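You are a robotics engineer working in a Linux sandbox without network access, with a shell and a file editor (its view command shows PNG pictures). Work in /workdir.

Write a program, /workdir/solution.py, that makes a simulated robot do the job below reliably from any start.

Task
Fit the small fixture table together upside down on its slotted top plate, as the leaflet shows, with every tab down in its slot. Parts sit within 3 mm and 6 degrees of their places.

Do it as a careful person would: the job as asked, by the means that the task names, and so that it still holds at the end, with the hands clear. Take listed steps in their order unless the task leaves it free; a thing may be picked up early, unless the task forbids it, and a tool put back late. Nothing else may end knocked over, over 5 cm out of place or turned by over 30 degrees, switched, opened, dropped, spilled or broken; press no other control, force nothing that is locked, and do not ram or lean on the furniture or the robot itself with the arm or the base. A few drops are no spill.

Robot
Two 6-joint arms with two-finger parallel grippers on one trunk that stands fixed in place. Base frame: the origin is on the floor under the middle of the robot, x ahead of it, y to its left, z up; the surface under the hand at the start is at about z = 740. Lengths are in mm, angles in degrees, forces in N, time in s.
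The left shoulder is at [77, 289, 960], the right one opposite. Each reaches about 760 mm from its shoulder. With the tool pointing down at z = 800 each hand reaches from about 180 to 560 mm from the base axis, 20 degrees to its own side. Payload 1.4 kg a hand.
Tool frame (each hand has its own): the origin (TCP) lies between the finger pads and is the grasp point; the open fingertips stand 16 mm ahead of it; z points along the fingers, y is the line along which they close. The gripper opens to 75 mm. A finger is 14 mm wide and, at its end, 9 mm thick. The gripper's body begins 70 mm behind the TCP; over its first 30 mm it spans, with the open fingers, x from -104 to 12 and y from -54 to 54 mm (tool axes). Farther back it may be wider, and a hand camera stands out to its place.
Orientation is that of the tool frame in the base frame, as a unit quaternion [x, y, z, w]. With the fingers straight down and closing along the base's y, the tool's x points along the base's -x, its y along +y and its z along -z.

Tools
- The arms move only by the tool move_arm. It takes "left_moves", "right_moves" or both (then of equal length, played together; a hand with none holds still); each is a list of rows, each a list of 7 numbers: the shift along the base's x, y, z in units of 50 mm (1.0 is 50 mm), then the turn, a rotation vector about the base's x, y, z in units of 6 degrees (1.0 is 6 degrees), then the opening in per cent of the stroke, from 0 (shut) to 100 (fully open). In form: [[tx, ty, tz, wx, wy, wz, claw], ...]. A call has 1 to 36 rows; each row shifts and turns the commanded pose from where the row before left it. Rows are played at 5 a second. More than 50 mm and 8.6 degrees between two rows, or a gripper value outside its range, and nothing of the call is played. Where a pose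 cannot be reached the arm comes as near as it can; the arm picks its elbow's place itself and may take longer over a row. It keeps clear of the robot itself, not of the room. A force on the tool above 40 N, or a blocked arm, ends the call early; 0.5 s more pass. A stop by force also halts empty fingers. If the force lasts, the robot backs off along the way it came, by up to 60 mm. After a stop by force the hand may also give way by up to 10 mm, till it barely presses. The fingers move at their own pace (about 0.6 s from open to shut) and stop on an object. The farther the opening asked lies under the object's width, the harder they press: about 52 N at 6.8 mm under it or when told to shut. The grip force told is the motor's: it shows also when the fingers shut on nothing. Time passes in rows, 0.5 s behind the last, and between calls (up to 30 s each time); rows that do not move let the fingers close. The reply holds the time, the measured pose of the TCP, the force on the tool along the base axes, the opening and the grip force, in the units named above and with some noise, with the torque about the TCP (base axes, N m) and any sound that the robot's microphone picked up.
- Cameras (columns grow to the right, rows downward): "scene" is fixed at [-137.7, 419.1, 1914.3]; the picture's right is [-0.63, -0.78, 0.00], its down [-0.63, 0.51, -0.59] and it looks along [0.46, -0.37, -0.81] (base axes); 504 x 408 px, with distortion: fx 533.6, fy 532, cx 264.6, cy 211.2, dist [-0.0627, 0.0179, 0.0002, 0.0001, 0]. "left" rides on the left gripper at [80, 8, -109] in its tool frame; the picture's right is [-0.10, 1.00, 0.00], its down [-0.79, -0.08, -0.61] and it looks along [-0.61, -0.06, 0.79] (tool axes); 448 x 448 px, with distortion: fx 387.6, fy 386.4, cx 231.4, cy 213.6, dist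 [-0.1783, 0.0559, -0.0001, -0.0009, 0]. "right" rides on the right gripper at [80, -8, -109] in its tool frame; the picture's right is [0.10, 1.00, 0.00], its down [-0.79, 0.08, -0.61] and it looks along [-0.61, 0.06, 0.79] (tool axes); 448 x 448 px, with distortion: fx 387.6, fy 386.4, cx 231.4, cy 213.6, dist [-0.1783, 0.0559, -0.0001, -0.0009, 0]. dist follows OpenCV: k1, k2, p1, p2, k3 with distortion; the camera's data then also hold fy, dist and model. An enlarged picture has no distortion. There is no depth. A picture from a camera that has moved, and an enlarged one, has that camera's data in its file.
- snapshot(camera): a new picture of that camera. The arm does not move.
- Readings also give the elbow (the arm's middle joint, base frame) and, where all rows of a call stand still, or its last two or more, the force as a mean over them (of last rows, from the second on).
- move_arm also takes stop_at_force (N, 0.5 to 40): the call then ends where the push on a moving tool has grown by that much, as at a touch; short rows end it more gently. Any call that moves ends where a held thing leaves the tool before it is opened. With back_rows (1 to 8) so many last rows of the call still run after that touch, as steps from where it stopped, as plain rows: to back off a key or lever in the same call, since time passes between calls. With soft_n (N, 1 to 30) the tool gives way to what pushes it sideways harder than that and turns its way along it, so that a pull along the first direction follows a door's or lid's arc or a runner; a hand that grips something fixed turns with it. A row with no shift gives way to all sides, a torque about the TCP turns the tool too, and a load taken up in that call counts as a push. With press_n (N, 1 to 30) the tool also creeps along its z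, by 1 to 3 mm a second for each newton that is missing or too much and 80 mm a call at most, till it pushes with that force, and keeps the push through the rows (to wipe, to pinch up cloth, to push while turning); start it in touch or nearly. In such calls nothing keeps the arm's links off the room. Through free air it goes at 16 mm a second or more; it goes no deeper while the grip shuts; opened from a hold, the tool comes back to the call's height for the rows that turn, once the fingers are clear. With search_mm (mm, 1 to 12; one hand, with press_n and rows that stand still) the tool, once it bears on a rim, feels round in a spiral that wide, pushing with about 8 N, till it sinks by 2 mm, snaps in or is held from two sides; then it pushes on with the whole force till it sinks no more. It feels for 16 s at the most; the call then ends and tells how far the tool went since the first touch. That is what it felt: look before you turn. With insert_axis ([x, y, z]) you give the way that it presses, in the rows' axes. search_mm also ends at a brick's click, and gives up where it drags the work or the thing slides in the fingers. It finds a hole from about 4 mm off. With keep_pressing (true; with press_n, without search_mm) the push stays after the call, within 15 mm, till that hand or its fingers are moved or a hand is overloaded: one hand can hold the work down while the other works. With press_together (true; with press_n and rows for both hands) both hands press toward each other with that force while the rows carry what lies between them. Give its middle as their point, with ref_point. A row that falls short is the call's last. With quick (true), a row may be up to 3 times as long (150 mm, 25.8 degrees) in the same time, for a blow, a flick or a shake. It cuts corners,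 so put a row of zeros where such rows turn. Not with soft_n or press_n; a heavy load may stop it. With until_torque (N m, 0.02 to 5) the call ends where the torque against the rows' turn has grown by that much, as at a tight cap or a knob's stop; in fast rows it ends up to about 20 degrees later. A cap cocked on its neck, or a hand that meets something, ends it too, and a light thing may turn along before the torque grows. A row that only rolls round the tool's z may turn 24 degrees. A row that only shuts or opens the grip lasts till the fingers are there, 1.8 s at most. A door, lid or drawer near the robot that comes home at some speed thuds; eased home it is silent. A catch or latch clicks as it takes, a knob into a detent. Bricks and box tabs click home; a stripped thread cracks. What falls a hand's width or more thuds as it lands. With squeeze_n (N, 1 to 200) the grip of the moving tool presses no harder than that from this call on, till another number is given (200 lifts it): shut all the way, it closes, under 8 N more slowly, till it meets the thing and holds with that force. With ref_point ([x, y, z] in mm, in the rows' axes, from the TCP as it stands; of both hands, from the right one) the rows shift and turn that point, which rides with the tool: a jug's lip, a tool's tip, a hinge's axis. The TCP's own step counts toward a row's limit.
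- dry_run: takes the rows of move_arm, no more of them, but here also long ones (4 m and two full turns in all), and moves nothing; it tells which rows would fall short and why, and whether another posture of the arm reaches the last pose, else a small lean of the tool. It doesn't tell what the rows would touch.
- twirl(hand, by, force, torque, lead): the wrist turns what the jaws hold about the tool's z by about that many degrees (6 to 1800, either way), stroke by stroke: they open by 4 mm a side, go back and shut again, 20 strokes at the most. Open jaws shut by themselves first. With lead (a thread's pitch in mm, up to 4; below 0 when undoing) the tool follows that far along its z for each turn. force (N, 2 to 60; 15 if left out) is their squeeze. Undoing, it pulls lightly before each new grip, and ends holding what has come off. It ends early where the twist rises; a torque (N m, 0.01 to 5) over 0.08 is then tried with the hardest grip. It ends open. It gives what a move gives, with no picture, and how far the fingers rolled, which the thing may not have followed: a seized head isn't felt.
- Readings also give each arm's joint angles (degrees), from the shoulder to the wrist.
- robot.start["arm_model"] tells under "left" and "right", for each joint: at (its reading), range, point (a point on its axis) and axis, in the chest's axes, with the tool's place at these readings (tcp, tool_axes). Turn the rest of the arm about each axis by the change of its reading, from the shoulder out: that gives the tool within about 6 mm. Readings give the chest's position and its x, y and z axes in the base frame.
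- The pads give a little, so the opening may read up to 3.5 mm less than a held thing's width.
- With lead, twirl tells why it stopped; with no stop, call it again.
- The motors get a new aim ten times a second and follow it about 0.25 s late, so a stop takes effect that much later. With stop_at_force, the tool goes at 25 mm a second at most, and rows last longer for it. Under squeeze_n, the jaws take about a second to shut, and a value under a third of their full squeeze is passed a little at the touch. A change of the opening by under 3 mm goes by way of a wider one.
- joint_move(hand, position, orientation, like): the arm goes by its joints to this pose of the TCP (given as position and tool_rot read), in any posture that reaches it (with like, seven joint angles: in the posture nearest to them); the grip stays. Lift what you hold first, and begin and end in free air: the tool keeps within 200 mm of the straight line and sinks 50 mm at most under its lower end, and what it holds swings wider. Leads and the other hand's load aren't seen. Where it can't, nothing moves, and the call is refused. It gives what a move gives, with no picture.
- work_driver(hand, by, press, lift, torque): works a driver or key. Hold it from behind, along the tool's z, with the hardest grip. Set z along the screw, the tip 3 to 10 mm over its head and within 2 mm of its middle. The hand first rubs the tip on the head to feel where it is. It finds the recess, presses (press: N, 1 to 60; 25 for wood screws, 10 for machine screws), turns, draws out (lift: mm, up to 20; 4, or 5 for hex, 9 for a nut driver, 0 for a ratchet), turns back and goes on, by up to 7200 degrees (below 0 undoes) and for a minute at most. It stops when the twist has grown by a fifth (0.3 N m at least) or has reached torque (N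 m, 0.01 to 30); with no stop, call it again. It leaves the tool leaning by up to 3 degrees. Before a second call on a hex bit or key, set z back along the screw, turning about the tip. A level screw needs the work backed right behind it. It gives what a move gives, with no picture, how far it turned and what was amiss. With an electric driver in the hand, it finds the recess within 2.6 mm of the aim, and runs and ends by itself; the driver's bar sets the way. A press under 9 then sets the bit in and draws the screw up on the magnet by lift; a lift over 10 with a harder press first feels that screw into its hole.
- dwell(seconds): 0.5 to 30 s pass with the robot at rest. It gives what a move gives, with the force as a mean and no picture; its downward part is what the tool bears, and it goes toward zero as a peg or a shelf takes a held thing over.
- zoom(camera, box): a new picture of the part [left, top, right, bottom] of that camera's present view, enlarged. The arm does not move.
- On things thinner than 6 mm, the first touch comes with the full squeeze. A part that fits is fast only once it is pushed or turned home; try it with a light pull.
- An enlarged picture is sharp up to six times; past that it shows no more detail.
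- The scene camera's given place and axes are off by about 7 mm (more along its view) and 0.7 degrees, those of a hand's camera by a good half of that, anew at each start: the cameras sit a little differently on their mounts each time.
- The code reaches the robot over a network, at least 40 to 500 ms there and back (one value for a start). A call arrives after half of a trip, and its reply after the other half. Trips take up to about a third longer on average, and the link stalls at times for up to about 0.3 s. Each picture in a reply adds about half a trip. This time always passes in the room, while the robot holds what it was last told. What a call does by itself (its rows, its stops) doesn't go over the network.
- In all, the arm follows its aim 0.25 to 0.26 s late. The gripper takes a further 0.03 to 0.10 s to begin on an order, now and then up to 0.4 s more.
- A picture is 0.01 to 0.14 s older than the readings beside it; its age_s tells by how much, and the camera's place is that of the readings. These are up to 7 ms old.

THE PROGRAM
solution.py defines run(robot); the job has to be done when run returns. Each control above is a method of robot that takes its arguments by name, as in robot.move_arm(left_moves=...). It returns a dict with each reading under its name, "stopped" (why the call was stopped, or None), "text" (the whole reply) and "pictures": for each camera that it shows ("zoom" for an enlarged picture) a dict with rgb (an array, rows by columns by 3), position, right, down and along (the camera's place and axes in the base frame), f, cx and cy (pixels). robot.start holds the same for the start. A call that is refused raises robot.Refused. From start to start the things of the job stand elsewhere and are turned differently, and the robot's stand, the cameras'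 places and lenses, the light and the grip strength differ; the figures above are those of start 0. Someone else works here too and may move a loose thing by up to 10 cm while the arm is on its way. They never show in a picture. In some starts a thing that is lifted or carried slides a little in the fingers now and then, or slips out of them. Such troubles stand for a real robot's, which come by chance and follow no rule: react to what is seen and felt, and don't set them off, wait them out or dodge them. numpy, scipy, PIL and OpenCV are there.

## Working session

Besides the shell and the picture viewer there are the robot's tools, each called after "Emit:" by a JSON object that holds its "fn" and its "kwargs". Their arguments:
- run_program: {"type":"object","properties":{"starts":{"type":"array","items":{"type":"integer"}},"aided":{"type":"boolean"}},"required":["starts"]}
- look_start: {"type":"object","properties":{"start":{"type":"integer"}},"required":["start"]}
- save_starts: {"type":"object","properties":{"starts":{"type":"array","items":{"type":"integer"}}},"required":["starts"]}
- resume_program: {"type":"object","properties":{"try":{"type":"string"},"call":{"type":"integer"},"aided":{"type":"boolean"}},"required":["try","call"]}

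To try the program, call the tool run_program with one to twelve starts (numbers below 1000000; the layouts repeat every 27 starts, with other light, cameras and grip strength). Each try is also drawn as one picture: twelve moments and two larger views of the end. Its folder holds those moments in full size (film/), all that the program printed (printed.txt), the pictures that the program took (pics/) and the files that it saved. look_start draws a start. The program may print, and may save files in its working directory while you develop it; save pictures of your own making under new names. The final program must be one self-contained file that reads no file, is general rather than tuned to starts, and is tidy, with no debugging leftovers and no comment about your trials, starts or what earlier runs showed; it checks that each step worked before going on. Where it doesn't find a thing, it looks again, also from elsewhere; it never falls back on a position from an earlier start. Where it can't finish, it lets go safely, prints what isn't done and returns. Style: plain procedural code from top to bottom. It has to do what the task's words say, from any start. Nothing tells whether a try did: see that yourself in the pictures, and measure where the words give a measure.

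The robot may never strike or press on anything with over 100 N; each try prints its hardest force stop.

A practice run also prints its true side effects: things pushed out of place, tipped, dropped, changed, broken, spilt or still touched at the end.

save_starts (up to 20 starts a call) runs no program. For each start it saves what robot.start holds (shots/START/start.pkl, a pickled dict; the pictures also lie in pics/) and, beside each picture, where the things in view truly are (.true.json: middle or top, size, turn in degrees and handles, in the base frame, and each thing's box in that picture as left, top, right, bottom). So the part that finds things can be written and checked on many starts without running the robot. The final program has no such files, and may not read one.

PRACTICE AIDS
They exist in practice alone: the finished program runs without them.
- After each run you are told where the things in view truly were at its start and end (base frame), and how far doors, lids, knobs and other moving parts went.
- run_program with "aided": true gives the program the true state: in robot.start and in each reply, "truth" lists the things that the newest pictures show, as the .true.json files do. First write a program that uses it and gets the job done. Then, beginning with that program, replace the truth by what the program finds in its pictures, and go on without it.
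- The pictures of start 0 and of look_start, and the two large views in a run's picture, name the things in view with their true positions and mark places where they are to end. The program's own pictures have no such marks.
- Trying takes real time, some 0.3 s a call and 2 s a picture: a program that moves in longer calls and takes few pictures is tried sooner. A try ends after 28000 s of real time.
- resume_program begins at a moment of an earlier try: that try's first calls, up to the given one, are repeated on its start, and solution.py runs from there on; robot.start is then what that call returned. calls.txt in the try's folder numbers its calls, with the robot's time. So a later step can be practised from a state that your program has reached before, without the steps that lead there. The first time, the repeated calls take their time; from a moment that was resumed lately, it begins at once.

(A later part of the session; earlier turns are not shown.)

View /workdir/view/a.png

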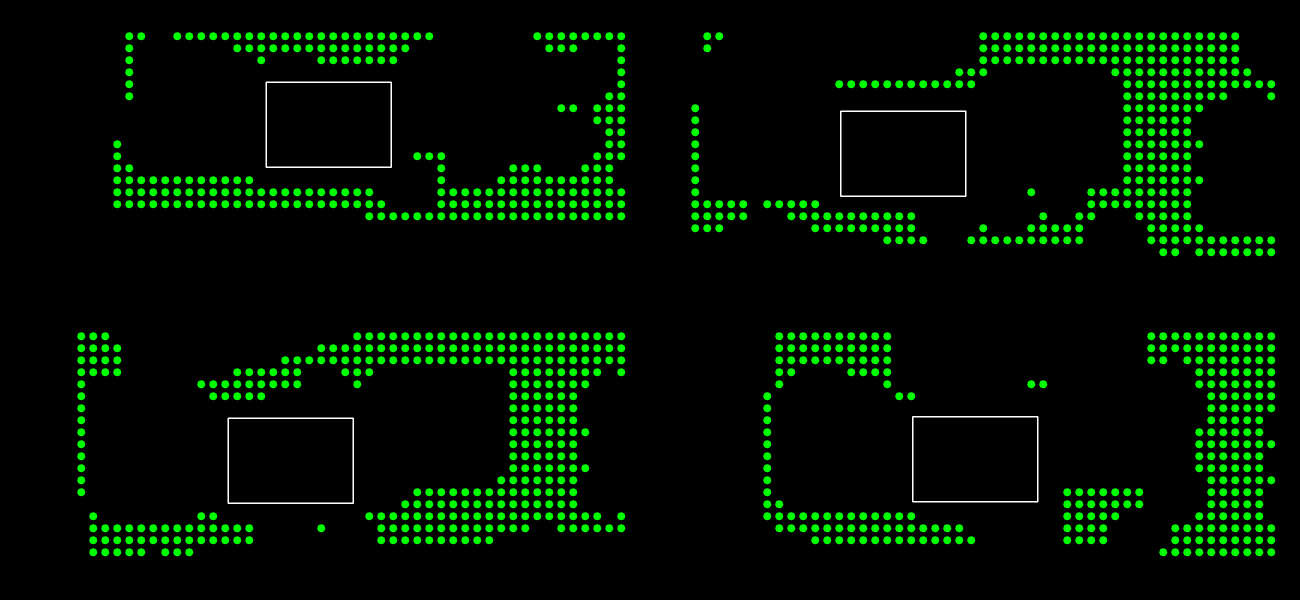

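```bash
cd /workdir && ls && wc -l src/* dev/* && cat src/10_base.py
```

```text
dev
old
pics
runs
shots
solution.py
src
start0
view
   213 src/10_base.py
   205 src/20_vision.py
   228 src/25_find.py
   174 src/30_motion.py
   168 src/40_survey.py
   132 src/50_plan.py
   107 src/60_pick.py
   162 src/70_fit.py
    38 src/80_run.py
    15 dev/det.py
    32 dev/hooks.py
     1 dev/layouts.pkl
    35 dev/ld.py
    55 dev/lib.py
     1 dev/mk.sh
    12 dev/mont.py
    10 dev/montage.py
    33 dev/plan_test.py
    60 dev/platefit.py
    15 dev/sweep_test.py
    89 dev/x1.py
    42 dev/xbase.py
    47 dev/xkin.py
  1874 total
import itertools

import cv2
import numpy as np
from scipy.ndimage import gaussian_filter1d, map_coordinates
from scipy.optimize import least_squares, linear_sum_assignment
from scipy.spatial.transform import Rotation

# ---------------------------------------------------------------- the kit (mm)
# Plate frame: origin in the middle of its upper face, y along its long side.
# Sheet frame: origin in the middle of the upper edge, x along the sheet, z up.
# Leg frame: origin in the middle of the upper rim.
BENCH = 740.0
PLATE = (170.0, 250.0, 6.0)
THICK, BODY, TAB, SLOT = 4.8, 35.5, 5.5, 5.2
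RACK_TOP = BENCH + 47.0
LEG, LEG_HIGH, LEG_WALL = 32.0, 90.0, 2.5
RIB_X, APRON_X, END_Y = 38.65, 76.06, 116.11
CROSS_Y = (-78.67, -26.22, 26.22, 78.67)
CELL_X, CELL_Y, HOLE_Y, HOLE_R = 57.35, 97.39, 52.45, 8.05
SHEETS = {
    "long rib": dict(length=227.0, tab_at=HOLE_Y, tab=22.0, notches=CROSS_Y,
                     places=[(x, 0.0, 90.0) for x in (-RIB_X, RIB_X)]),
    "cross rib": dict(length=147.0, tab_at=CELL_X, tab=16.0, notches=(),
                      places=[(0.0, y, 0.0) for y in CROSS_Y]),
    "long apron": dict(length=227.0, tab_at=HOLE_Y, tab=30.0, notches=(),
                       places=[(x, 0.0, 90.0) for x in (-APRON_X, APRON_X)]),
    "short apron": dict(length=157.0, tab_at=24.05, tab=24.0, notches=(),
                        places=[(0.0, y, 0.0) for y in (-END_Y, END_Y)]),
}
HOLES = np.array([(x, y) for x in (-CELL_X, 0, CELL_X) for y in (-HOLE_Y, 0, HOLE_Y)]
                 + [(0, -CELL_Y), (0, CELL_Y)])
MASS = {"long rib": 0.3, "cross rib": 0.2, "long apron": 0.29, "short apron": 0.21, "leg": 0.2}

HANDS = ("left", "right")
WIDE_OPEN = 75.0
JOINTS = [0, 1, 3, 4, 5, 6]
STIFFNESS = np.array([80.0, 80.0, 80.0, 10.0, 10.0, 10.0])  # of the joints, N m / rad
# Ways to grip: how far the hand leans over the part, and how far from its middle it holds it.
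GRIPS = [(tilt, 0.0) for tilt in (5, 12, 20, 28, 35, 42, 48)]
LONG_GRIPS = [(tilt, HOLE_Y) for tilt in (20, 28, 35, 42)]
TRAVEL_HEIGHT = BENCH + 120.0
# Sections of a finger: tool z, its x from and to, and its thickness.
FINGER = np.array([(-62, -103, 7, 29), (-45, -80, 7, 24), (-25, -52, 6, 15), (-10, -35, 6, 9), (0, -24, 6, 7), (16, -7, 6, 3)])
FINGERTIPS = np.array([(6.0, -39.0, 16.0), (6.0, 39.0, 16.0)])


class Mishap(Exception):
    """A step did not go as it should."""


# ---------------------------------------------------------------- poses
def turn(x):
    """Pose from a shift (mm) and a rotation vector (degrees)."""
    T = np.eye(4)
    T[:3, :3] = cv2.Rodrigues(np.radians(np.array(x[3:6], float)))[0]
    T[:3, 3] = x[:3]
    return T


def shift(x, y, z, yaw=0.0):
    return turn([x, y, z, 0, 0, yaw])


def twist(T):
    """Shift and rotation vector of a pose."""
    return np.r_[T[:3, 3], Rotation.from_matrix(T[:3, :3]).as_rotvec(degrees=True)]


def inv(T):
    out = np.eye(4)
    out[:3, :3] = T[:3, :3].T
    out[:3, 3] = -T[:3, :3].T @ T[:3, 3]
    return out


def carry(T, points):
    return np.asarray(points, float) @ T[:3, :3].T + T[:3, 3]


def yaw_of(T):
    return np.degrees(np.arctan2(T[1, 0], T[0, 0]))


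def level(T, z):
    """The pose T set upright at the height z."""
    return shift(T[0, 3], T[1, 3], z, yaw_of(T))


def grid(*sides, step=7.0):
    """Points that fill a box given by the two ends of each of its sides."""
    ticks = [np.linspace(a, b, int(np.ceil((b - a) / step)) + 1) for a, b in sides]
    return np.stack(np.meshgrid(*ticks), -1).reshape(-1, 3)


def frame(axes, origin):
    T = np.eye(4)
    u, _, vt = np.linalg.svd(np.column_stack(axes))
    T[:3, :3] = u @ vt
    T[:3, 3] = origin
    return T


def tool_pose(x, y, z, yaw=0.0, tilt=0.0):
    """Fingers down, leaning by tilt towards the heading yaw; they close across it."""
    return shift(x, y, z, yaw) @ turn([0, 0, 0, 0, 180 - tilt, 0])


def read_pose(reply, side):
    T = np.eye(4)
    T[:3, :3] = Rotation.from_quat(reply[side + "_tool_rot"]).as_matrix()
    T[:3, 3] = reply[side + "_position"]
    return T


def camera_pose(pic):
    return frame([pic["right"], pic["down"], pic["along"]], pic["position"])


# ---------------------------------------------------------------- arm model
# Unknown errors of an arm: joint zeros, give of the joints under load, place of the arm's base,
# seat of the camera. The numbers are how large each is expected to be (degrees and mm).
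ERROR_SPREAD = np.r_[[2.5] * 6, [1.5] * 4, 5, 5, 3, 0.5, 0.5, 0.5, 2.5, 2.5, 2.5, 0.3, 0.3, 0.3]


def make_arm(start, side):
    model, chest = start["arm_model"][side], np.array(start["chest position"])
    axes = np.array(model["axis"])[JOINTS]
    pose = read_pose(start, side)
    arm = dict(side=side, at=np.array(model["at"])[JOINTS], range=np.array(model["range"])[JOINTS],
               points=np.array(model["point"])[JOINTS] + chest,
               axes=axes / np.linalg.norm(axes, axis=1)[:, None],
               home=frame(model["tool_axes"], model["tcp"] + chest),
               mount=inv(pose) @ camera_pose(start["pictures"][side]),
               opening=WIDE_OPEN, errors=np.zeros(len(ERROR_SPREAD)), sights=[], tips=None, held=None, parked=False)
    arm["aim"] = inverse(arm, pose)
    return arm


def forward(arm, q):
    """Tool pose as read, and a point and the axis of each joint, at the joint angles q."""
    M, points, axes = np.eye(4), [], []
    for p, w, angle in zip(arm["points"], arm["axes"], np.radians(q - arm["at"])):
        points.append(M[:3, :3] @ p + M[:3, 3])
        axes.append(M[:3, :3] @ w)
        E = np.eye(4)
        E[:3, :3] = cv2.Rodrigues(w * angle)[0]
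        E[:3, 3] = p - E[:3, :3] @ p
        M = M @ E
    return M @ arm["home"], np.array(points), np.array(axes)


def inverse(arm, T):
    """Joint angles at which the tool is read at T, with the elbow up, or None."""
    heading, sign = bearing(arm, carry(T, [-44, 0, -200])), arm["axes"][0][2]
    roll = (heading - yaw_of(T)) % 360 - 180
    q = np.array([sign * heading, 45, 65, 65, 90, sign * np.clip(roll, -115, 115)])
    for _ in range(20):
        F, points, axes = forward(arm, q)
        miss = np.r_[T[:3, 3] - F[:3, 3], 200 * cv2.Rodrigues(T[:3, :3] @ F[:3, :3].T)[0][:, 0]]
        if np.abs(miss).max() < 0.02:
            return q
        J = np.vstack([np.cross(axes, F[:3, 3] - points).T, 200 * axes.T])
        step = np.degrees(np.linalg.solve(J.T @ J + 25 * np.eye(6), J.T @ miss))
        q = q + step * min(1, 20 / np.abs(step).max())
        q[2] = max(q[2], 15)
    return None


def bearing(arm, point):
    """The heading from the arm's base to a point."""
    way = np.asarray(point)[:2] - arm["points"][0][:2]
    return np.degrees(np.arctan2(way[1], way[0]))


def joint_load(arm, q):
    """How much the hand and what it holds weigh on the four middle joints."""
    T, points, axes = forward(arm, q)
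    mass = MASS[arm["held"]["kind"]] if arm["held"] else 0.0
    levers = [np.cross(carry(T, c) - points, [0, 0, -1]) for c in ([-44, 0, -120], [0, 0, 10])]
    return ((levers[0] + mass * levers[1]) * axes).sum(1)[1:5] / 400


def model_pose(arm, q, load, errors):
    give = np.r_[0, (errors[6:10] + [0.5, 2, 2, 0.5]) * load, 0]
    base = shift(*arm["points"][0])
    return base @ turn(errors[10:16]) @ inv(base) @ forward(arm, q + errors[:6] + give)[0]


def true_pose(arm, q):
    """Where the tool truly is when its joints read q."""
    return model_pose(arm, q, joint_load(arm, q), arm["errors"])


def true_mount(arm):
    return arm["mount"] @ turn(arm["errors"][16:])


def joints_for(arm, T):
    """What the joints have to read for the tool to be truly at T, or None."""
    q = inverse(arm, shift(*(20 * (arm["points"][1] - T[:3, 3]) / np.linalg.norm(arm["points"][1] - T[:3, 3]))) @ T)
    for _ in range(3):
        if q is not None:
            q = inverse(arm, forward(arm, q)[0] @ inv(true_pose(arm, q)) @ T)
    return q


def slack(arm, q):
    """Degrees that the tightest joint has left, short of a stretched elbow; negative out of reach."""
    if q is None:
        return -99.0
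    low = np.maximum(arm["range"][:, 0], [-180, -180, 22, -180, -180, -180])
    return min((q - low).min(), (arm["range"][:, 1] - q).min())
```

```bash
cd /workdir && cat src/20_vision.py src/25_find.py
```

```text
# ---------------------------------------------------------------- pictures
def project(pic, points):
    """Pixels of points given in the camera's frame."""
    depth = np.maximum(points[..., 2], 1.0)
    x, y = np.clip(points[..., 0] / depth, -1.3, 1.3), np.clip(points[..., 1] / depth, -1.3, 1.3)
    k1, k2, p1, p2, k3 = pic.get("dist", np.zeros(5))
    r2 = x * x + y * y
    gain = 1 + r2 * (k1 + r2 * (k2 + r2 * k3))
    u = x * gain + 2 * p1 * x * y + p2 * (r2 + 2 * x * x)
    v = y * gain + 2 * p2 * x * y + p1 * (r2 + 2 * y * y)
    return np.stack([pic["f"] * u + pic["cx"], pic.get("fy", pic["f"]) * v + pic["cy"]], -1)


def rays(pic, pixels):
    """Directions, in the camera's frame, in which these pixels look."""
    K = np.array([[pic["f"], 0, pic["cx"]], [0, pic.get("fy", pic["f"]), pic["cy"]], [0, 0, 1]])
    flat = cv2.undistortPoints(np.array(pixels, float).reshape(-1, 1, 2), K, np.array(pic.get("dist", np.zeros(5))))
    return np.c_[flat[:, 0], np.ones(len(flat))]


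def on_plane(pic, camera, pixels, z):
    """Points at the height z that these pixels show."""
    way = rays(pic, pixels) @ camera[:3, :3].T
    return camera[:3, 3] + way * ((z - camera[2, 3]) / np.minimum(way[:, 2], -1e-3))[:, None]


def sample(image, pixels, order=1):
    return map_coordinates(image, [pixels[..., 1], pixels[..., 0]], order=order, mode="nearest")


def gripper_mask(arm, pic, opening):
    """The pixels that the gripper hides from its own camera."""
    mask = np.zeros(pic["rgb"].shape[:2], np.uint8)
    to_camera = inv(true_mount(arm))
    solids = [[(x, y, z) for x in (-20, 8) for y in np.linspace(-1, 1, 8) * max(54, opening / 2 + 30) for z in (-61, -85)]]
    for s in (-1, 1):
        for low, high in zip(FINGER[:-1], FINGER[1:]):
            solids.append([(x, s * (opening / 2 + y), z) for z, back, front, thick in (low, high)
                           for x in (back, front) for y in (0, thick)])
    for corners in solids:
        pixels = project(pic, carry(to_camera, corners))
        cv2.fillConvexPoly(mask, cv2.convexHull(pixels.round().astype(np.int32)), 1)
    return cv2.dilate(mask, np.ones((9, 9), np.uint8)) > 0


def prepare(pic, arm, opening):
    """Adds the smoothed colours, their gradients and the gripper's mask to a picture."""
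    colours = cv2.GaussianBlur(np.sqrt(pic["rgb"].astype(np.float32) + 10), (0, 0), 0.7) * 20
    pic["colours"] = np.moveaxis(colours, 2, 0)
    soft = cv2.GaussianBlur(colours, (0, 0), 1.3)
    gx, gy = cv2.Sobel(soft, -1, 1, 0) / 8, cv2.Sobel(soft, -1, 0, 1) / 8
    pic["slopes"] = np.dstack([gx[..., 0], gy[..., 0], (gx * gx).mean(2), (gx * gy).mean(2), (gy * gy).mean(2)])
    pic["hidden"] = gripper_mask(arm, pic, opening) if arm else np.zeros(colours.shape[:2], bool)
    return pic


# ---------------------------------------------------------------- edge models
# An edge model has a row for each point on an edge: the point, the edge's direction, the way
# across it, and 1 where the picture is known to get brighter that way (else 0).
def line(a, b, across, step, signed=0):
    a, b = np.array(a, float), np.array(b, float)
    length = np.linalg.norm(b - a)
    count = max(2, int(round(length / step)))
    share = (np.arange(count) + 0.5) / count
    return np.c_[a + share[:, None] * (b - a), np.tile(np.r_[(b - a) / length, across, signed], (count, 1))]


def rectangle(x, y, z, long_x, long_y, step, outward=1, signed=0, trim=0.8):
    a, b, rows = long_x / 2, long_y / 2, []
    for s in (-1, 1):
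        rows.append(line((x + s * a, y - b + trim, z), (x + s * a, y + b - trim, z), (s * outward, 0, 0), step, signed))
        rows.append(line((x - a + trim, y + s * b, z), (x + a - trim, y + s * b, z), (0, s * outward, 0), step, signed))
    return np.vstack(rows)


def moved(T, model):
    return np.c_[carry(T, model[:, :3]), model[:, 3:6] @ T[:3, :3].T, model[:, 6:9] @ T[:3, :3].T, model[:, 9]]


def plate_model():
    rows = [rectangle(0, 0, 0, *PLATE[:2], 9, outward=-1, signed=1)]
    for sheet in SHEETS.values():
        for x, y, yaw in sheet["places"]:
            for s in (-1, 1):
                slot = rectangle(s * sheet["tab_at"], 0, 0, sheet["tab"] + 0.4, SLOT, 5, signed=1, trim=1.2)
                rows.append(moved(shift(x, y, 0, yaw), slot))
    for x, y in HOLES:
        for angle in np.arange(12) * np.pi / 6:
            c, s = np.cos(angle), np.sin(angle)
            rows.append([[x + HOLE_R * c, y + HOLE_R * s, 0, -s, c, 0, c, s, 0, 1]])
    return np.vstack(rows)


PLATE_MODEL = plate_model()


def top_model(kind, step=4):
    """The outline of a part's upper face."""
    if kind == "leg":
        return np.vstack([rectangle(0, 0, 0, LEG, LEG, step / 2, outward=-1, trim=3.5),
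                          rectangle(0, 0, 0, LEG - 2 * LEG_WALL, LEG - 2 * LEG_WALL, step / 2, signed=1, trim=2)])
    sheet = SHEETS[kind]
    cuts = [-sheet["length"] / 2] + [x + s * (SLOT / 2 + 1.2) for x in sheet["notches"] for s in (-1, 1)]
    cuts.append(sheet["length"] / 2)
    return np.vstack([rectangle((a + b) / 2, 0, 0, b - a, THICK, step, outward=-1, trim=1.0)
                      for a, b in zip(cuts[::2], cuts[1::2])])


def box_of(kind, T):
    """A part as a box: the pose of its middle and its half sizes."""
    size = (LEG, LEG, LEG_HIGH) if kind == "leg" else (SHEETS[kind]["length"], THICK, BODY)
    return T @ shift(0, 0, -size[2] / 2), np.array(size) / 2


def unblocked(points, eye, boxes, margin=1.2):
    """Which points the eye sees past these boxes."""
    free = np.ones(len(points), bool)
    for T, half in boxes:
        a, b = carry(inv(T), points), carry(inv(T), eye)
        with np.errstate(divide="ignore", invalid="ignore"):
            t = (np.array([-1, 1])[:, None, None] * (half + margin) - a) / (b - a)
        free &= np.maximum(t.min(0).max(1), 0) > np.minimum(t.max(0).min(1), 1)
    return free


def in_sight(pic, pixels, border=4):
    rows, columns = pic["hidden"].shape
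    inside = (pixels >= border).all(-1) & (pixels < [columns - border, rows - border]).all(-1)
    return inside & ~sample(pic["hidden"], pixels, 0)


def edge_pixels(pic, T, model):
    """Pixels of a model at the pose T (camera frame), the normals there, and how the pixels follow the pose."""
    points = model[:, :3]
    pixels = project(pic, carry(T, points))
    along = project(pic, carry(T, points + 0.1 * model[:, 3:6])) - pixels
    normal = along[:, ::-1] * [1, -1] / (np.linalg.norm(along, axis=1)[:, None] + 1e-9)
    across = project(pic, carry(T, points + 0.1 * model[:, 6:9])) - pixels
    normal *= np.where((across * normal).sum(1) < 0, -1, 1)[:, None]
    follow = np.stack([project(pic, carry(T @ turn(0.01 * e), points)) - pixels for e in np.eye(6)], 2) / 0.01
    return pixels, normal, follow


def search(pic, T, model, spans):
    """Tries shifts and turns of the model about its origin; spans holds the values for each of the six."""
    pixels, normal, follow = edge_pixels(pic, T, model)
    tries = np.array(list(itertools.product(*spans)), np.float32)
    nx, ny = normal.T.astype(np.float32)
    rows, columns = pic["hidden"].shape
    slopes = np.where(pic["hidden"][..., None], 0, pic["slopes"])
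    slopes[[0, -1]] = slopes[:, [0, -1]] = 0
    scores = []
    for chunk in np.array_split(tries, len(tries) // 500 + 1):
        u = np.clip(pixels[:, 0] + chunk @ follow[:, 0].T + 0.5, 0, columns - 1).astype(int)
        v = np.clip(pixels[:, 1] + chunk @ follow[:, 1].T + 0.5, 0, rows - 1).astype(int)
        g = slopes[v, u]
        either = np.sqrt(np.maximum(g[..., 2] * nx * nx + 2 * g[..., 3] * nx * ny + g[..., 4] * ny * ny, 0))
        sideways = np.sqrt(np.maximum(g[..., 2] + g[..., 4] - either ** 2, 0))
        strength = np.where(model[:, 9] > 0, g[..., 0] * nx + g[..., 1] * ny, either)
        scores.append(np.sqrt(np.clip(strength - sideways, 0, 16)).sum(1))
    return T @ turn(tries[np.concatenate(scores).argmax()])


def find_edges(pic, pixels, normal, signed, reach):
    """How far along each normal the nearest clear edge lies, and whether there is one."""
    steps = np.arange(-reach - 1, reach + 1.01, 0.5)
    spots = pixels[:, None] + steps[None, :, None] * normal[:, None]
    along = normal[:, None, ::-1] * [1, -1]
    profile = np.array([sample(c, spots - along) + sample(c, spots + along) for c in pic["colours"]]) / 2
    slope = 2 * gaussian_filter1d(profile, 1.0, axis=2, order=1, mode="nearest")
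    strength = np.where(signed[:, None] > 0, slope[0], np.sqrt((slope ** 2).mean(0)))
    peaks = (strength[:, 1:-1] >= strength[:, :-2]) & (strength[:, 1:-1] > strength[:, 2:]) & (strength[:, 1:-1] > 2.5)
    merit = peaks * np.sqrt(np.abs(strength[:, 1:-1])) * np.exp(-(steps[1:-1] / reach) ** 2)
    k, i = merit.argmax(1) + 1, np.arange(len(pixels))
    a, b, c = strength[i, k - 1], strength[i, k], strength[i, k + 1]
    return steps[k] + 0.25 * (a - c) / np.minimum(a - 2 * b + c, -1e-6), merit.max(1) > 0


def refine(pic, T, model, prior, spread, reaches=(4, 3, 2, 2)):
    """Pulls the pose T (camera frame) onto the picture's edges, kept near prior by spread.

    Returns the pose, the share of the model's visible points that lie on an edge, their number,
    and how uncertain each of the pose's six numbers is left."""
    weights = np.diag(1 / np.array(spread, float) ** 2)
    for reach in reaches:
        pixels, normal, follow = edge_pixels(pic, T, model)
        seen = in_sight(pic, pixels)
        if seen.sum() < 4:
            return prior, 0.0, 0, np.array(spread, float)
        miss, found = find_edges(pic, pixels[seen], normal[seen], model[seen, 9], reach)
        J = np.einsum("ij,ijk->ik", normal[seen], follow[seen])
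        x, back = np.zeros(6), twist(inv(T) @ prior)
        for scale in (reach / 2, reach / 4, 0.5, 0.5):
            w = found / (1 + ((miss - J @ x) / scale) ** 2) / 0.8 ** 2
            H = J.T @ (w[:, None] * J) + weights
            x = np.linalg.solve(H, J.T @ (w * miss) + weights @ back)
        T = T @ turn(x)
    good = found & (np.abs(miss - J @ x) < 1.0)
    return T, good.mean(), int(good.sum()), np.sqrt(np.diag(np.linalg.inv(H)))


def span(reach, step):
    return np.arange(-reach, reach + step / 2, step) if reach else [0.0]


# ---------------------------------------------------------------- finding things
def lay_flat(pic, z, step, channel):
    """One colour of a picture laid on the level z (rows along y), what of it is seen, and its first corner."""
    camera = pic["camera"]
    spots = on_plane(pic, camera, np.mgrid[0:449:16, 0:449:16].reshape(2, -1).T, z)
    spots = spots[np.linalg.norm(spots - camera[:3, 3], axis=1) < 620]
    low, high = spots.min(0)[:2], spots.max(0)[:2]
    y, x = np.mgrid[low[1]:high[1]:step, low[0]:high[0]:step]
    pixels = project(pic, carry(inv(camera), np.dstack([x, y, np.full_like(x, z)])))
    values = cv2.remap(pic["colours"][channel], pixels.astype(np.float32), None, cv2.INTER_LINEAR,
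                       borderMode=cv2.BORDER_REPLICATE)
    return values, in_sight(pic, pixels), low


def band_pass(image, seen, fine, coarse):
    weight = seen.astype(np.float32)
    near, far = (cv2.GaussianBlur(image * weight, (0, 0), s) / (cv2.GaussianBlur(weight, (0, 0), s) + 1e-3)
                 for s in (fine, coarse))
    return (near - far) * weight


def plate_pattern(yaw, step, size):
    """The plate seen from above: 1 on the steel, 0 in its openings and around it."""
    y, x = (np.mgrid[:3 * size, :3 * size] - (3 * size - 1) / 2) * step / 3
    c, s = np.cos(np.radians(yaw)), np.sin(np.radians(yaw))
    x, y = np.abs(c * x + s * y), np.abs(c * y - s * x)
    steel = (x < PLATE[0] / 2) & (y < PLATE[1] / 2)
    for a, b in HOLES[(HOLES >= 0).all(1)]:
        steel &= np.hypot(x - a, y - b) > HOLE_R
    for sheet in SHEETS.values():
        for a, b, turned in sheet["places"]:
            along, across = (y, x - a) if turned else (x, y - b)
            steel &= (np.abs(along - sheet["tab_at"]) > sheet["tab"] / 2) | (np.abs(across) > SLOT / 2)
    return cv2.resize(steel.astype(np.float32), (size, size), interpolation=cv2.INTER_AREA)


def find_plate(pic):
    """The plate's pose in the camera's frame, or None."""
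    step, size = 2.5, 131
    red, seen, low = lay_flat(pic, BENCH + PLATE[2], step, 0)
    marks = np.pad(np.tanh(band_pass(red, seen, 1, 4) / 12), size // 2)
    pattern, guesses = band_pass(plate_pattern(0, step, size), np.ones((size, size)), 1.3, 4), []
    for yaw, scale in itertools.product(range(0, 180, 4), (0.94, 1, 1.06)):
        turned = cv2.warpAffine(pattern, cv2.getRotationMatrix2D((size // 2, size // 2), -yaw, scale), (size, size))
        _, score, _, at = cv2.minMaxLoc(cv2.matchTemplate(marks, turned, cv2.TM_CCORR))
        guesses.append((score / scale, yaw, scale, at))
    for _, yaw, scale, at in sorted(guesses, reverse=True)[:6]:
        T = inv(pic["camera"]) @ shift(*(low + step * np.array(at)), BENCH + PLATE[2], yaw)
        T[:3, 3] /= scale
        T = search(pic, T, PLATE_MODEL[::2], [span(3, 1.5), span(3, 1.5), span(8, 8), span(4, 4), span(4, 4), span(2, 2)])
        T, share, count, _ = refine(pic, T, PLATE_MODEL, T, [20, 20, 20, 5, 5, 5], (6, 5, 4, 3, 2, 2))
        if share > 0.7 and count > 130:
            return T
    return None


def find_fingertips(arm, pics):
    """Directions in which the camera sees the open fingers' tips; the fingers stay dark in all pictures."""
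    bright, tips = cv2.GaussianBlur(np.max([pic["rgb"].mean(2) for pic in pics], 0), (0, 0), 0.7), []
    for u, v in project(pics[0], carry(inv(true_mount(arm)), FINGERTIPS)).round().astype(int) - 18:
        patch = bright[v:v + 37, u:u + 37]
        dark = patch < (np.percentile(patch, 8) + np.median(patch[:6])) / 2
        row = np.flatnonzero(np.r_[True, dark.sum(1) < 3])[-1]
        if not 0 < row < 33:
            return None
        tips.append((u + np.flatnonzero(dark[row + 2]).mean(), v + row - 0.5))
    return rays(pics[0], tips)[:, :2]


def peaks(score, least, apart):
    """Rows and columns of the highest places of a map, best first."""
    tops = (score > least) & (score == cv2.dilate(score, np.ones(apart, np.uint8)))
    return sorted(zip(*np.nonzero(tops)), key=lambda at: -score[at])


def fit_top(pic, kind, T, reach, boxes=(), height=1.5):
    """Fits a part's upper face near the pose T. Returns its pose and the share of its outline that was met."""
    model = top_model(kind)
    model = model[unblocked(carry(T, model[:, :3]), pic["camera"][:3, 3], boxes)]
    prior = inv(pic["camera"]) @ T
    if in_sight(pic, project(pic, carry(prior, model[:, :3]))).sum() < 0.5 * len(top_model(kind)):
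        return None, 0.0
    if kind == "leg":
        spans, spread = [span(reach, 1), span(reach, 1), [0], [0], [0], span(6, 3)], [5, 5, height, 0.3, 0.3, 10]
    else:
        spans, spread = [[0], span(reach, 0.5), [0], [0], [0], span(1.5, 0.5)], [3, 5, height, 0.2, 0.3, 3]
    seen, share, _, _ = refine(pic, search(pic, prior, model, spans), model, prior, spread, (2, 2, 2))
    return pic["camera"] @ seen, share


def leg_guesses(pic):
    """Places where a picture shows something like the bright rim and the dark mouth of a leg."""
    step, size = 1.6, 25
    blue, seen, low = lay_flat(pic, BENCH + LEG_HIGH, step, 2)
    blue = np.log(cv2.GaussianBlur(blue, (0, 0), 0.6))
    y, x = (np.mgrid[:size, :size] - size // 2) * step
    yaws, scores = range(0, 90, 10), []
    for yaw in np.radians(yaws):
        sides = []
        for angle in yaw + np.arange(4) * np.pi / 2:
            out, along = x * np.cos(angle) + y * np.sin(angle), y * np.cos(angle) - x * np.sin(angle)
            rim, mouth = ((np.abs(out - at) < 1.3) & (np.abs(along) < at - 2) for at in (LEG / 2 - 1.2, LEG / 2 - 6.5))
            sides.append(cv2.filter2D(blue, -1, np.float32(rim / rim.sum() - mouth / mouth.sum())))
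        scores.append(np.min(sides, 0))
    best = np.max(scores, 0) * cv2.erode(seen.astype(np.uint8), np.ones((17, 17), np.uint8), borderValue=0)
    return [(best[at], shift(*(low + step * np.array(at[::-1])), BENCH + LEG_HIGH, yaws[np.argmax(scores, 0)[at]]))
            for at in peaks(best, 0.16, (17, 17))[:8]]


def leg_is_plain(pic, T):
    """Whether the picture shows an even, dark body under the rim at T."""
    eye = carry(inv(T), pic["camera"][:3, 3])
    axis = np.abs(eye[:2]).argmax()
    face = grid((np.sign(eye[axis]) * LEG / 2,) * 2, (-9, 9), (-70, -12), step=4)[:, [axis, 1 - axis, 2]]
    pixels = project(pic, carry(inv(pic["camera"]) @ T, face))
    red = sample(pic["colours"][0], pixels[in_sight(pic, pixels)])
    return len(red) < 10 or np.percentile(red, 80) < 1.16 * np.percentile(red, 20)


def nearest_views(pics, point, count):
    """The pictures that show a point from nearest."""
    seeing = [pic for pic in pics if in_sight(pic, project(pic, carry(inv(pic["camera"]), [point])), 10)[0]]
    return sorted(seeing, key=lambda pic: np.linalg.norm(pic["camera"][:3, 3] - point))[:count]


def find_legs(pics):
    """The poses of the legs that stand on the bench in these pictures, the surest first."""
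    legs = []
    guesses = [guess for pic in pics for guess in leg_guesses(pic) if leg_is_plain(pic, guess[1])]
    for _, T in sorted(guesses, key=lambda guess: -guess[0]):
        if all(np.linalg.norm(T[:2, 3] - leg[:2, 3]) > LEG - 4 for leg in legs):
            boxes = [box_of("leg", leg) for leg in legs]
            fits = [fit_top(pic, "leg", T, 5, boxes) for pic in nearest_views(pics, T[:3, 3], 3)]
            fits = sorted([fit for fit in fits if fit[0] is not None], key=lambda fit: -fit[1])
            if fits and fits[0][1] > 0.6 and np.mean([fit[1] for fit in fits]) > 0.5:
                legs.append(level(fits[0][0], BENCH + LEG_HIGH))
    return legs


def ridge(image, step):
    """By what share a strip as wide as a sheet, running along the rows, outshines both its sides."""
    middle, apart = cv2.blur(image, (3, 2 * int(1.5 / step) + 1)), int(round(6 / step))
    return 1 - np.maximum(np.roll(middle, apart, 0), np.roll(middle, -apart, 0)) / np.maximum(middle, 1)


def sheet_guesses(pic):
    """Places where a picture shows a long bright strip at the height of a sheet in its rack."""
    step = 2.0
    blue, seen, low = lay_flat(pic, RACK_TOP, step, 2)
    size, guesses = int(np.hypot(*blue.shape)), []
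    seen = cv2.erode(seen.astype(np.uint8), np.ones((7, 7), np.uint8), borderValue=0)
    for yaw in range(-88, 90, 4):
        A = cv2.getRotationMatrix2D((blue.shape[1] / 2, blue.shape[0] / 2), yaw, 1)
        A[:, 2] += (size - np.array(blue.shape[::-1])) / 2
        strips = np.clip(ridge(cv2.warpAffine(blue, A, (size, size)), step), -0.05, 0.25)
        score = cv2.blur(strips * cv2.warpAffine(seen, A, (size, size)), (int(80 / step), 1))
        for row, column in peaks(score, 0.13, (7, 61)):
            spot = cv2.invertAffineTransform(A) @ [column, row, 1]
            guesses.append((score[row, column], shift(*(low + step * spot), RACK_TOP, yaw)))
    return guesses


def strip_profile(pic, T, boxes):
    """The bright strip near the pose T: its pose, and its brightness along it (NaN where it can't be told)."""
    across, along = np.mgrid[-20:21, -240:241]
    points = carry(T, np.dstack([along, across, 0 * along]))
    pixels = project(pic, carry(inv(pic["camera"]), points))
    seen = in_sight(pic, pixels[20]) & (np.linalg.norm(points[20] - pic["camera"][:3, 3], axis=1) < 700)
    seen &= unblocked(points[20], pic["camera"][:3, 3], boxes, 5)
    core = seen & (np.abs(along[0]) < 60)
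    if core.sum() < 50:
        return None, None
    patch = sample(pic["colours"][2], pixels)
    strips, columns = np.clip(ridge(patch, 1), -0.05, 0.4), np.arange(481)
    lines = list(itertools.product(span(6, 0.5), span(0.05, 0.005)))
    rows = np.array([20 + offset + slope * along[0] for offset, slope in lines])
    scores = map_coordinates(strips, [rows, columns + 0 * rows], order=1)
    best = (np.maximum(scores, 0) * seen * np.exp(-(along[0] / 120) ** 2)).sum(1).argmax()
    if np.median(scores[best][core]) < 0.16:
        return None, np.where(seen, 0.0, np.nan)
    middle, left, right = (np.mean([map_coordinates(patch, [rows[best] + side + d, columns], order=1, mode="nearest")
                                    for d in (-1, 0, 1)], 0) for side in (0, -6, 6))
    top = np.percentile(middle[core], 60)
    seen &= np.minimum(left, right) < 0.9 * top
    return T @ shift(0, lines[best][0], 0, np.degrees(lines[best][1])), np.where(seen, np.minimum(middle / top, 1.08), np.nan)


def sheet_scores(profile):
    """How well each kind of sheet, with its middle at each place, explains a strip's brightness."""
    scores = []
    for sheet in SHEETS.values():
        half = sheet["length"] / 2
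        score = np.convolve(np.nan_to_num(np.clip(profile - 0.85, -0.2, 0.05)), np.ones(int(sheet["length"])), "same") / 25
        for s in (-1, 1):
            inside, outside = (np.mean([np.roll(profile, -int(s * (half + side * d))) for d in (1.5, 2.5, 3.5, 4.5)], 0)
                               for side in (-1, 1))
            score += np.nan_to_num(np.minimum(inside - outside, 0.2))
        for x in sheet["notches"]:
            notch, beside = (np.mean([np.roll(profile, -int(round(x + d))) for d in ds], 0)
                             for ds in ((-2, -1, 0, 1, 2), (-10, -8, 8, 10)))
            score += np.nan_to_num(np.minimum(beside - notch, 0.15) - 0.03)
        scores.append(score)
    return np.array(scores)


def find_sheets(pics, boxes):
    """The kinds and poses of the sheets that stand in their racks in these pictures."""
    sheets, tried = [], []
    for _, T in sorted([guess for pic in pics for guess in sheet_guesses(pic)], key=lambda guess: -guess[0]):
        if any((np.abs(carry(inv(other), T[:3, 3])[:2]) < [reach, 22]).all() for other, reach in tried):
            continue
        views = [(np.linalg.norm(pic["camera"][:3, 3] - T[:3, 3]), *strip_profile(pic, T, boxes))
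                 for pic in nearest_views(pics, T[:3, 3], 4)]
        views = [view for view in views if view[2] is not None]
        good = [view for view in views if view[1] is not None]
        tried.append((T, 40))
        if good and 2 * len(good) >= len(views) + (len(views) == 2):
            scores = sum(cv2.blur(sheet_scores(profile), (3, 1)) / distance ** 3 for distance, _, profile in good)
            scores = scores[:, 150:331] / sum(1 / view[0] ** 3 for view in good)
            k, at = np.unravel_index(scores.argmax(), scores.shape)
            if scores[k, at] > 0.2:
                sheets.append((list(SHEETS)[k], good[0][1] @ shift(at - 90, 0, 0)))
                DEBUG.append((scores.max(1), len(good), len(views)))
                tried.append((sheets[-1][1], SHEETS[sheets[-1][0]]["length"] / 2 + 40))
    return sheets
DEBUG=[]
```

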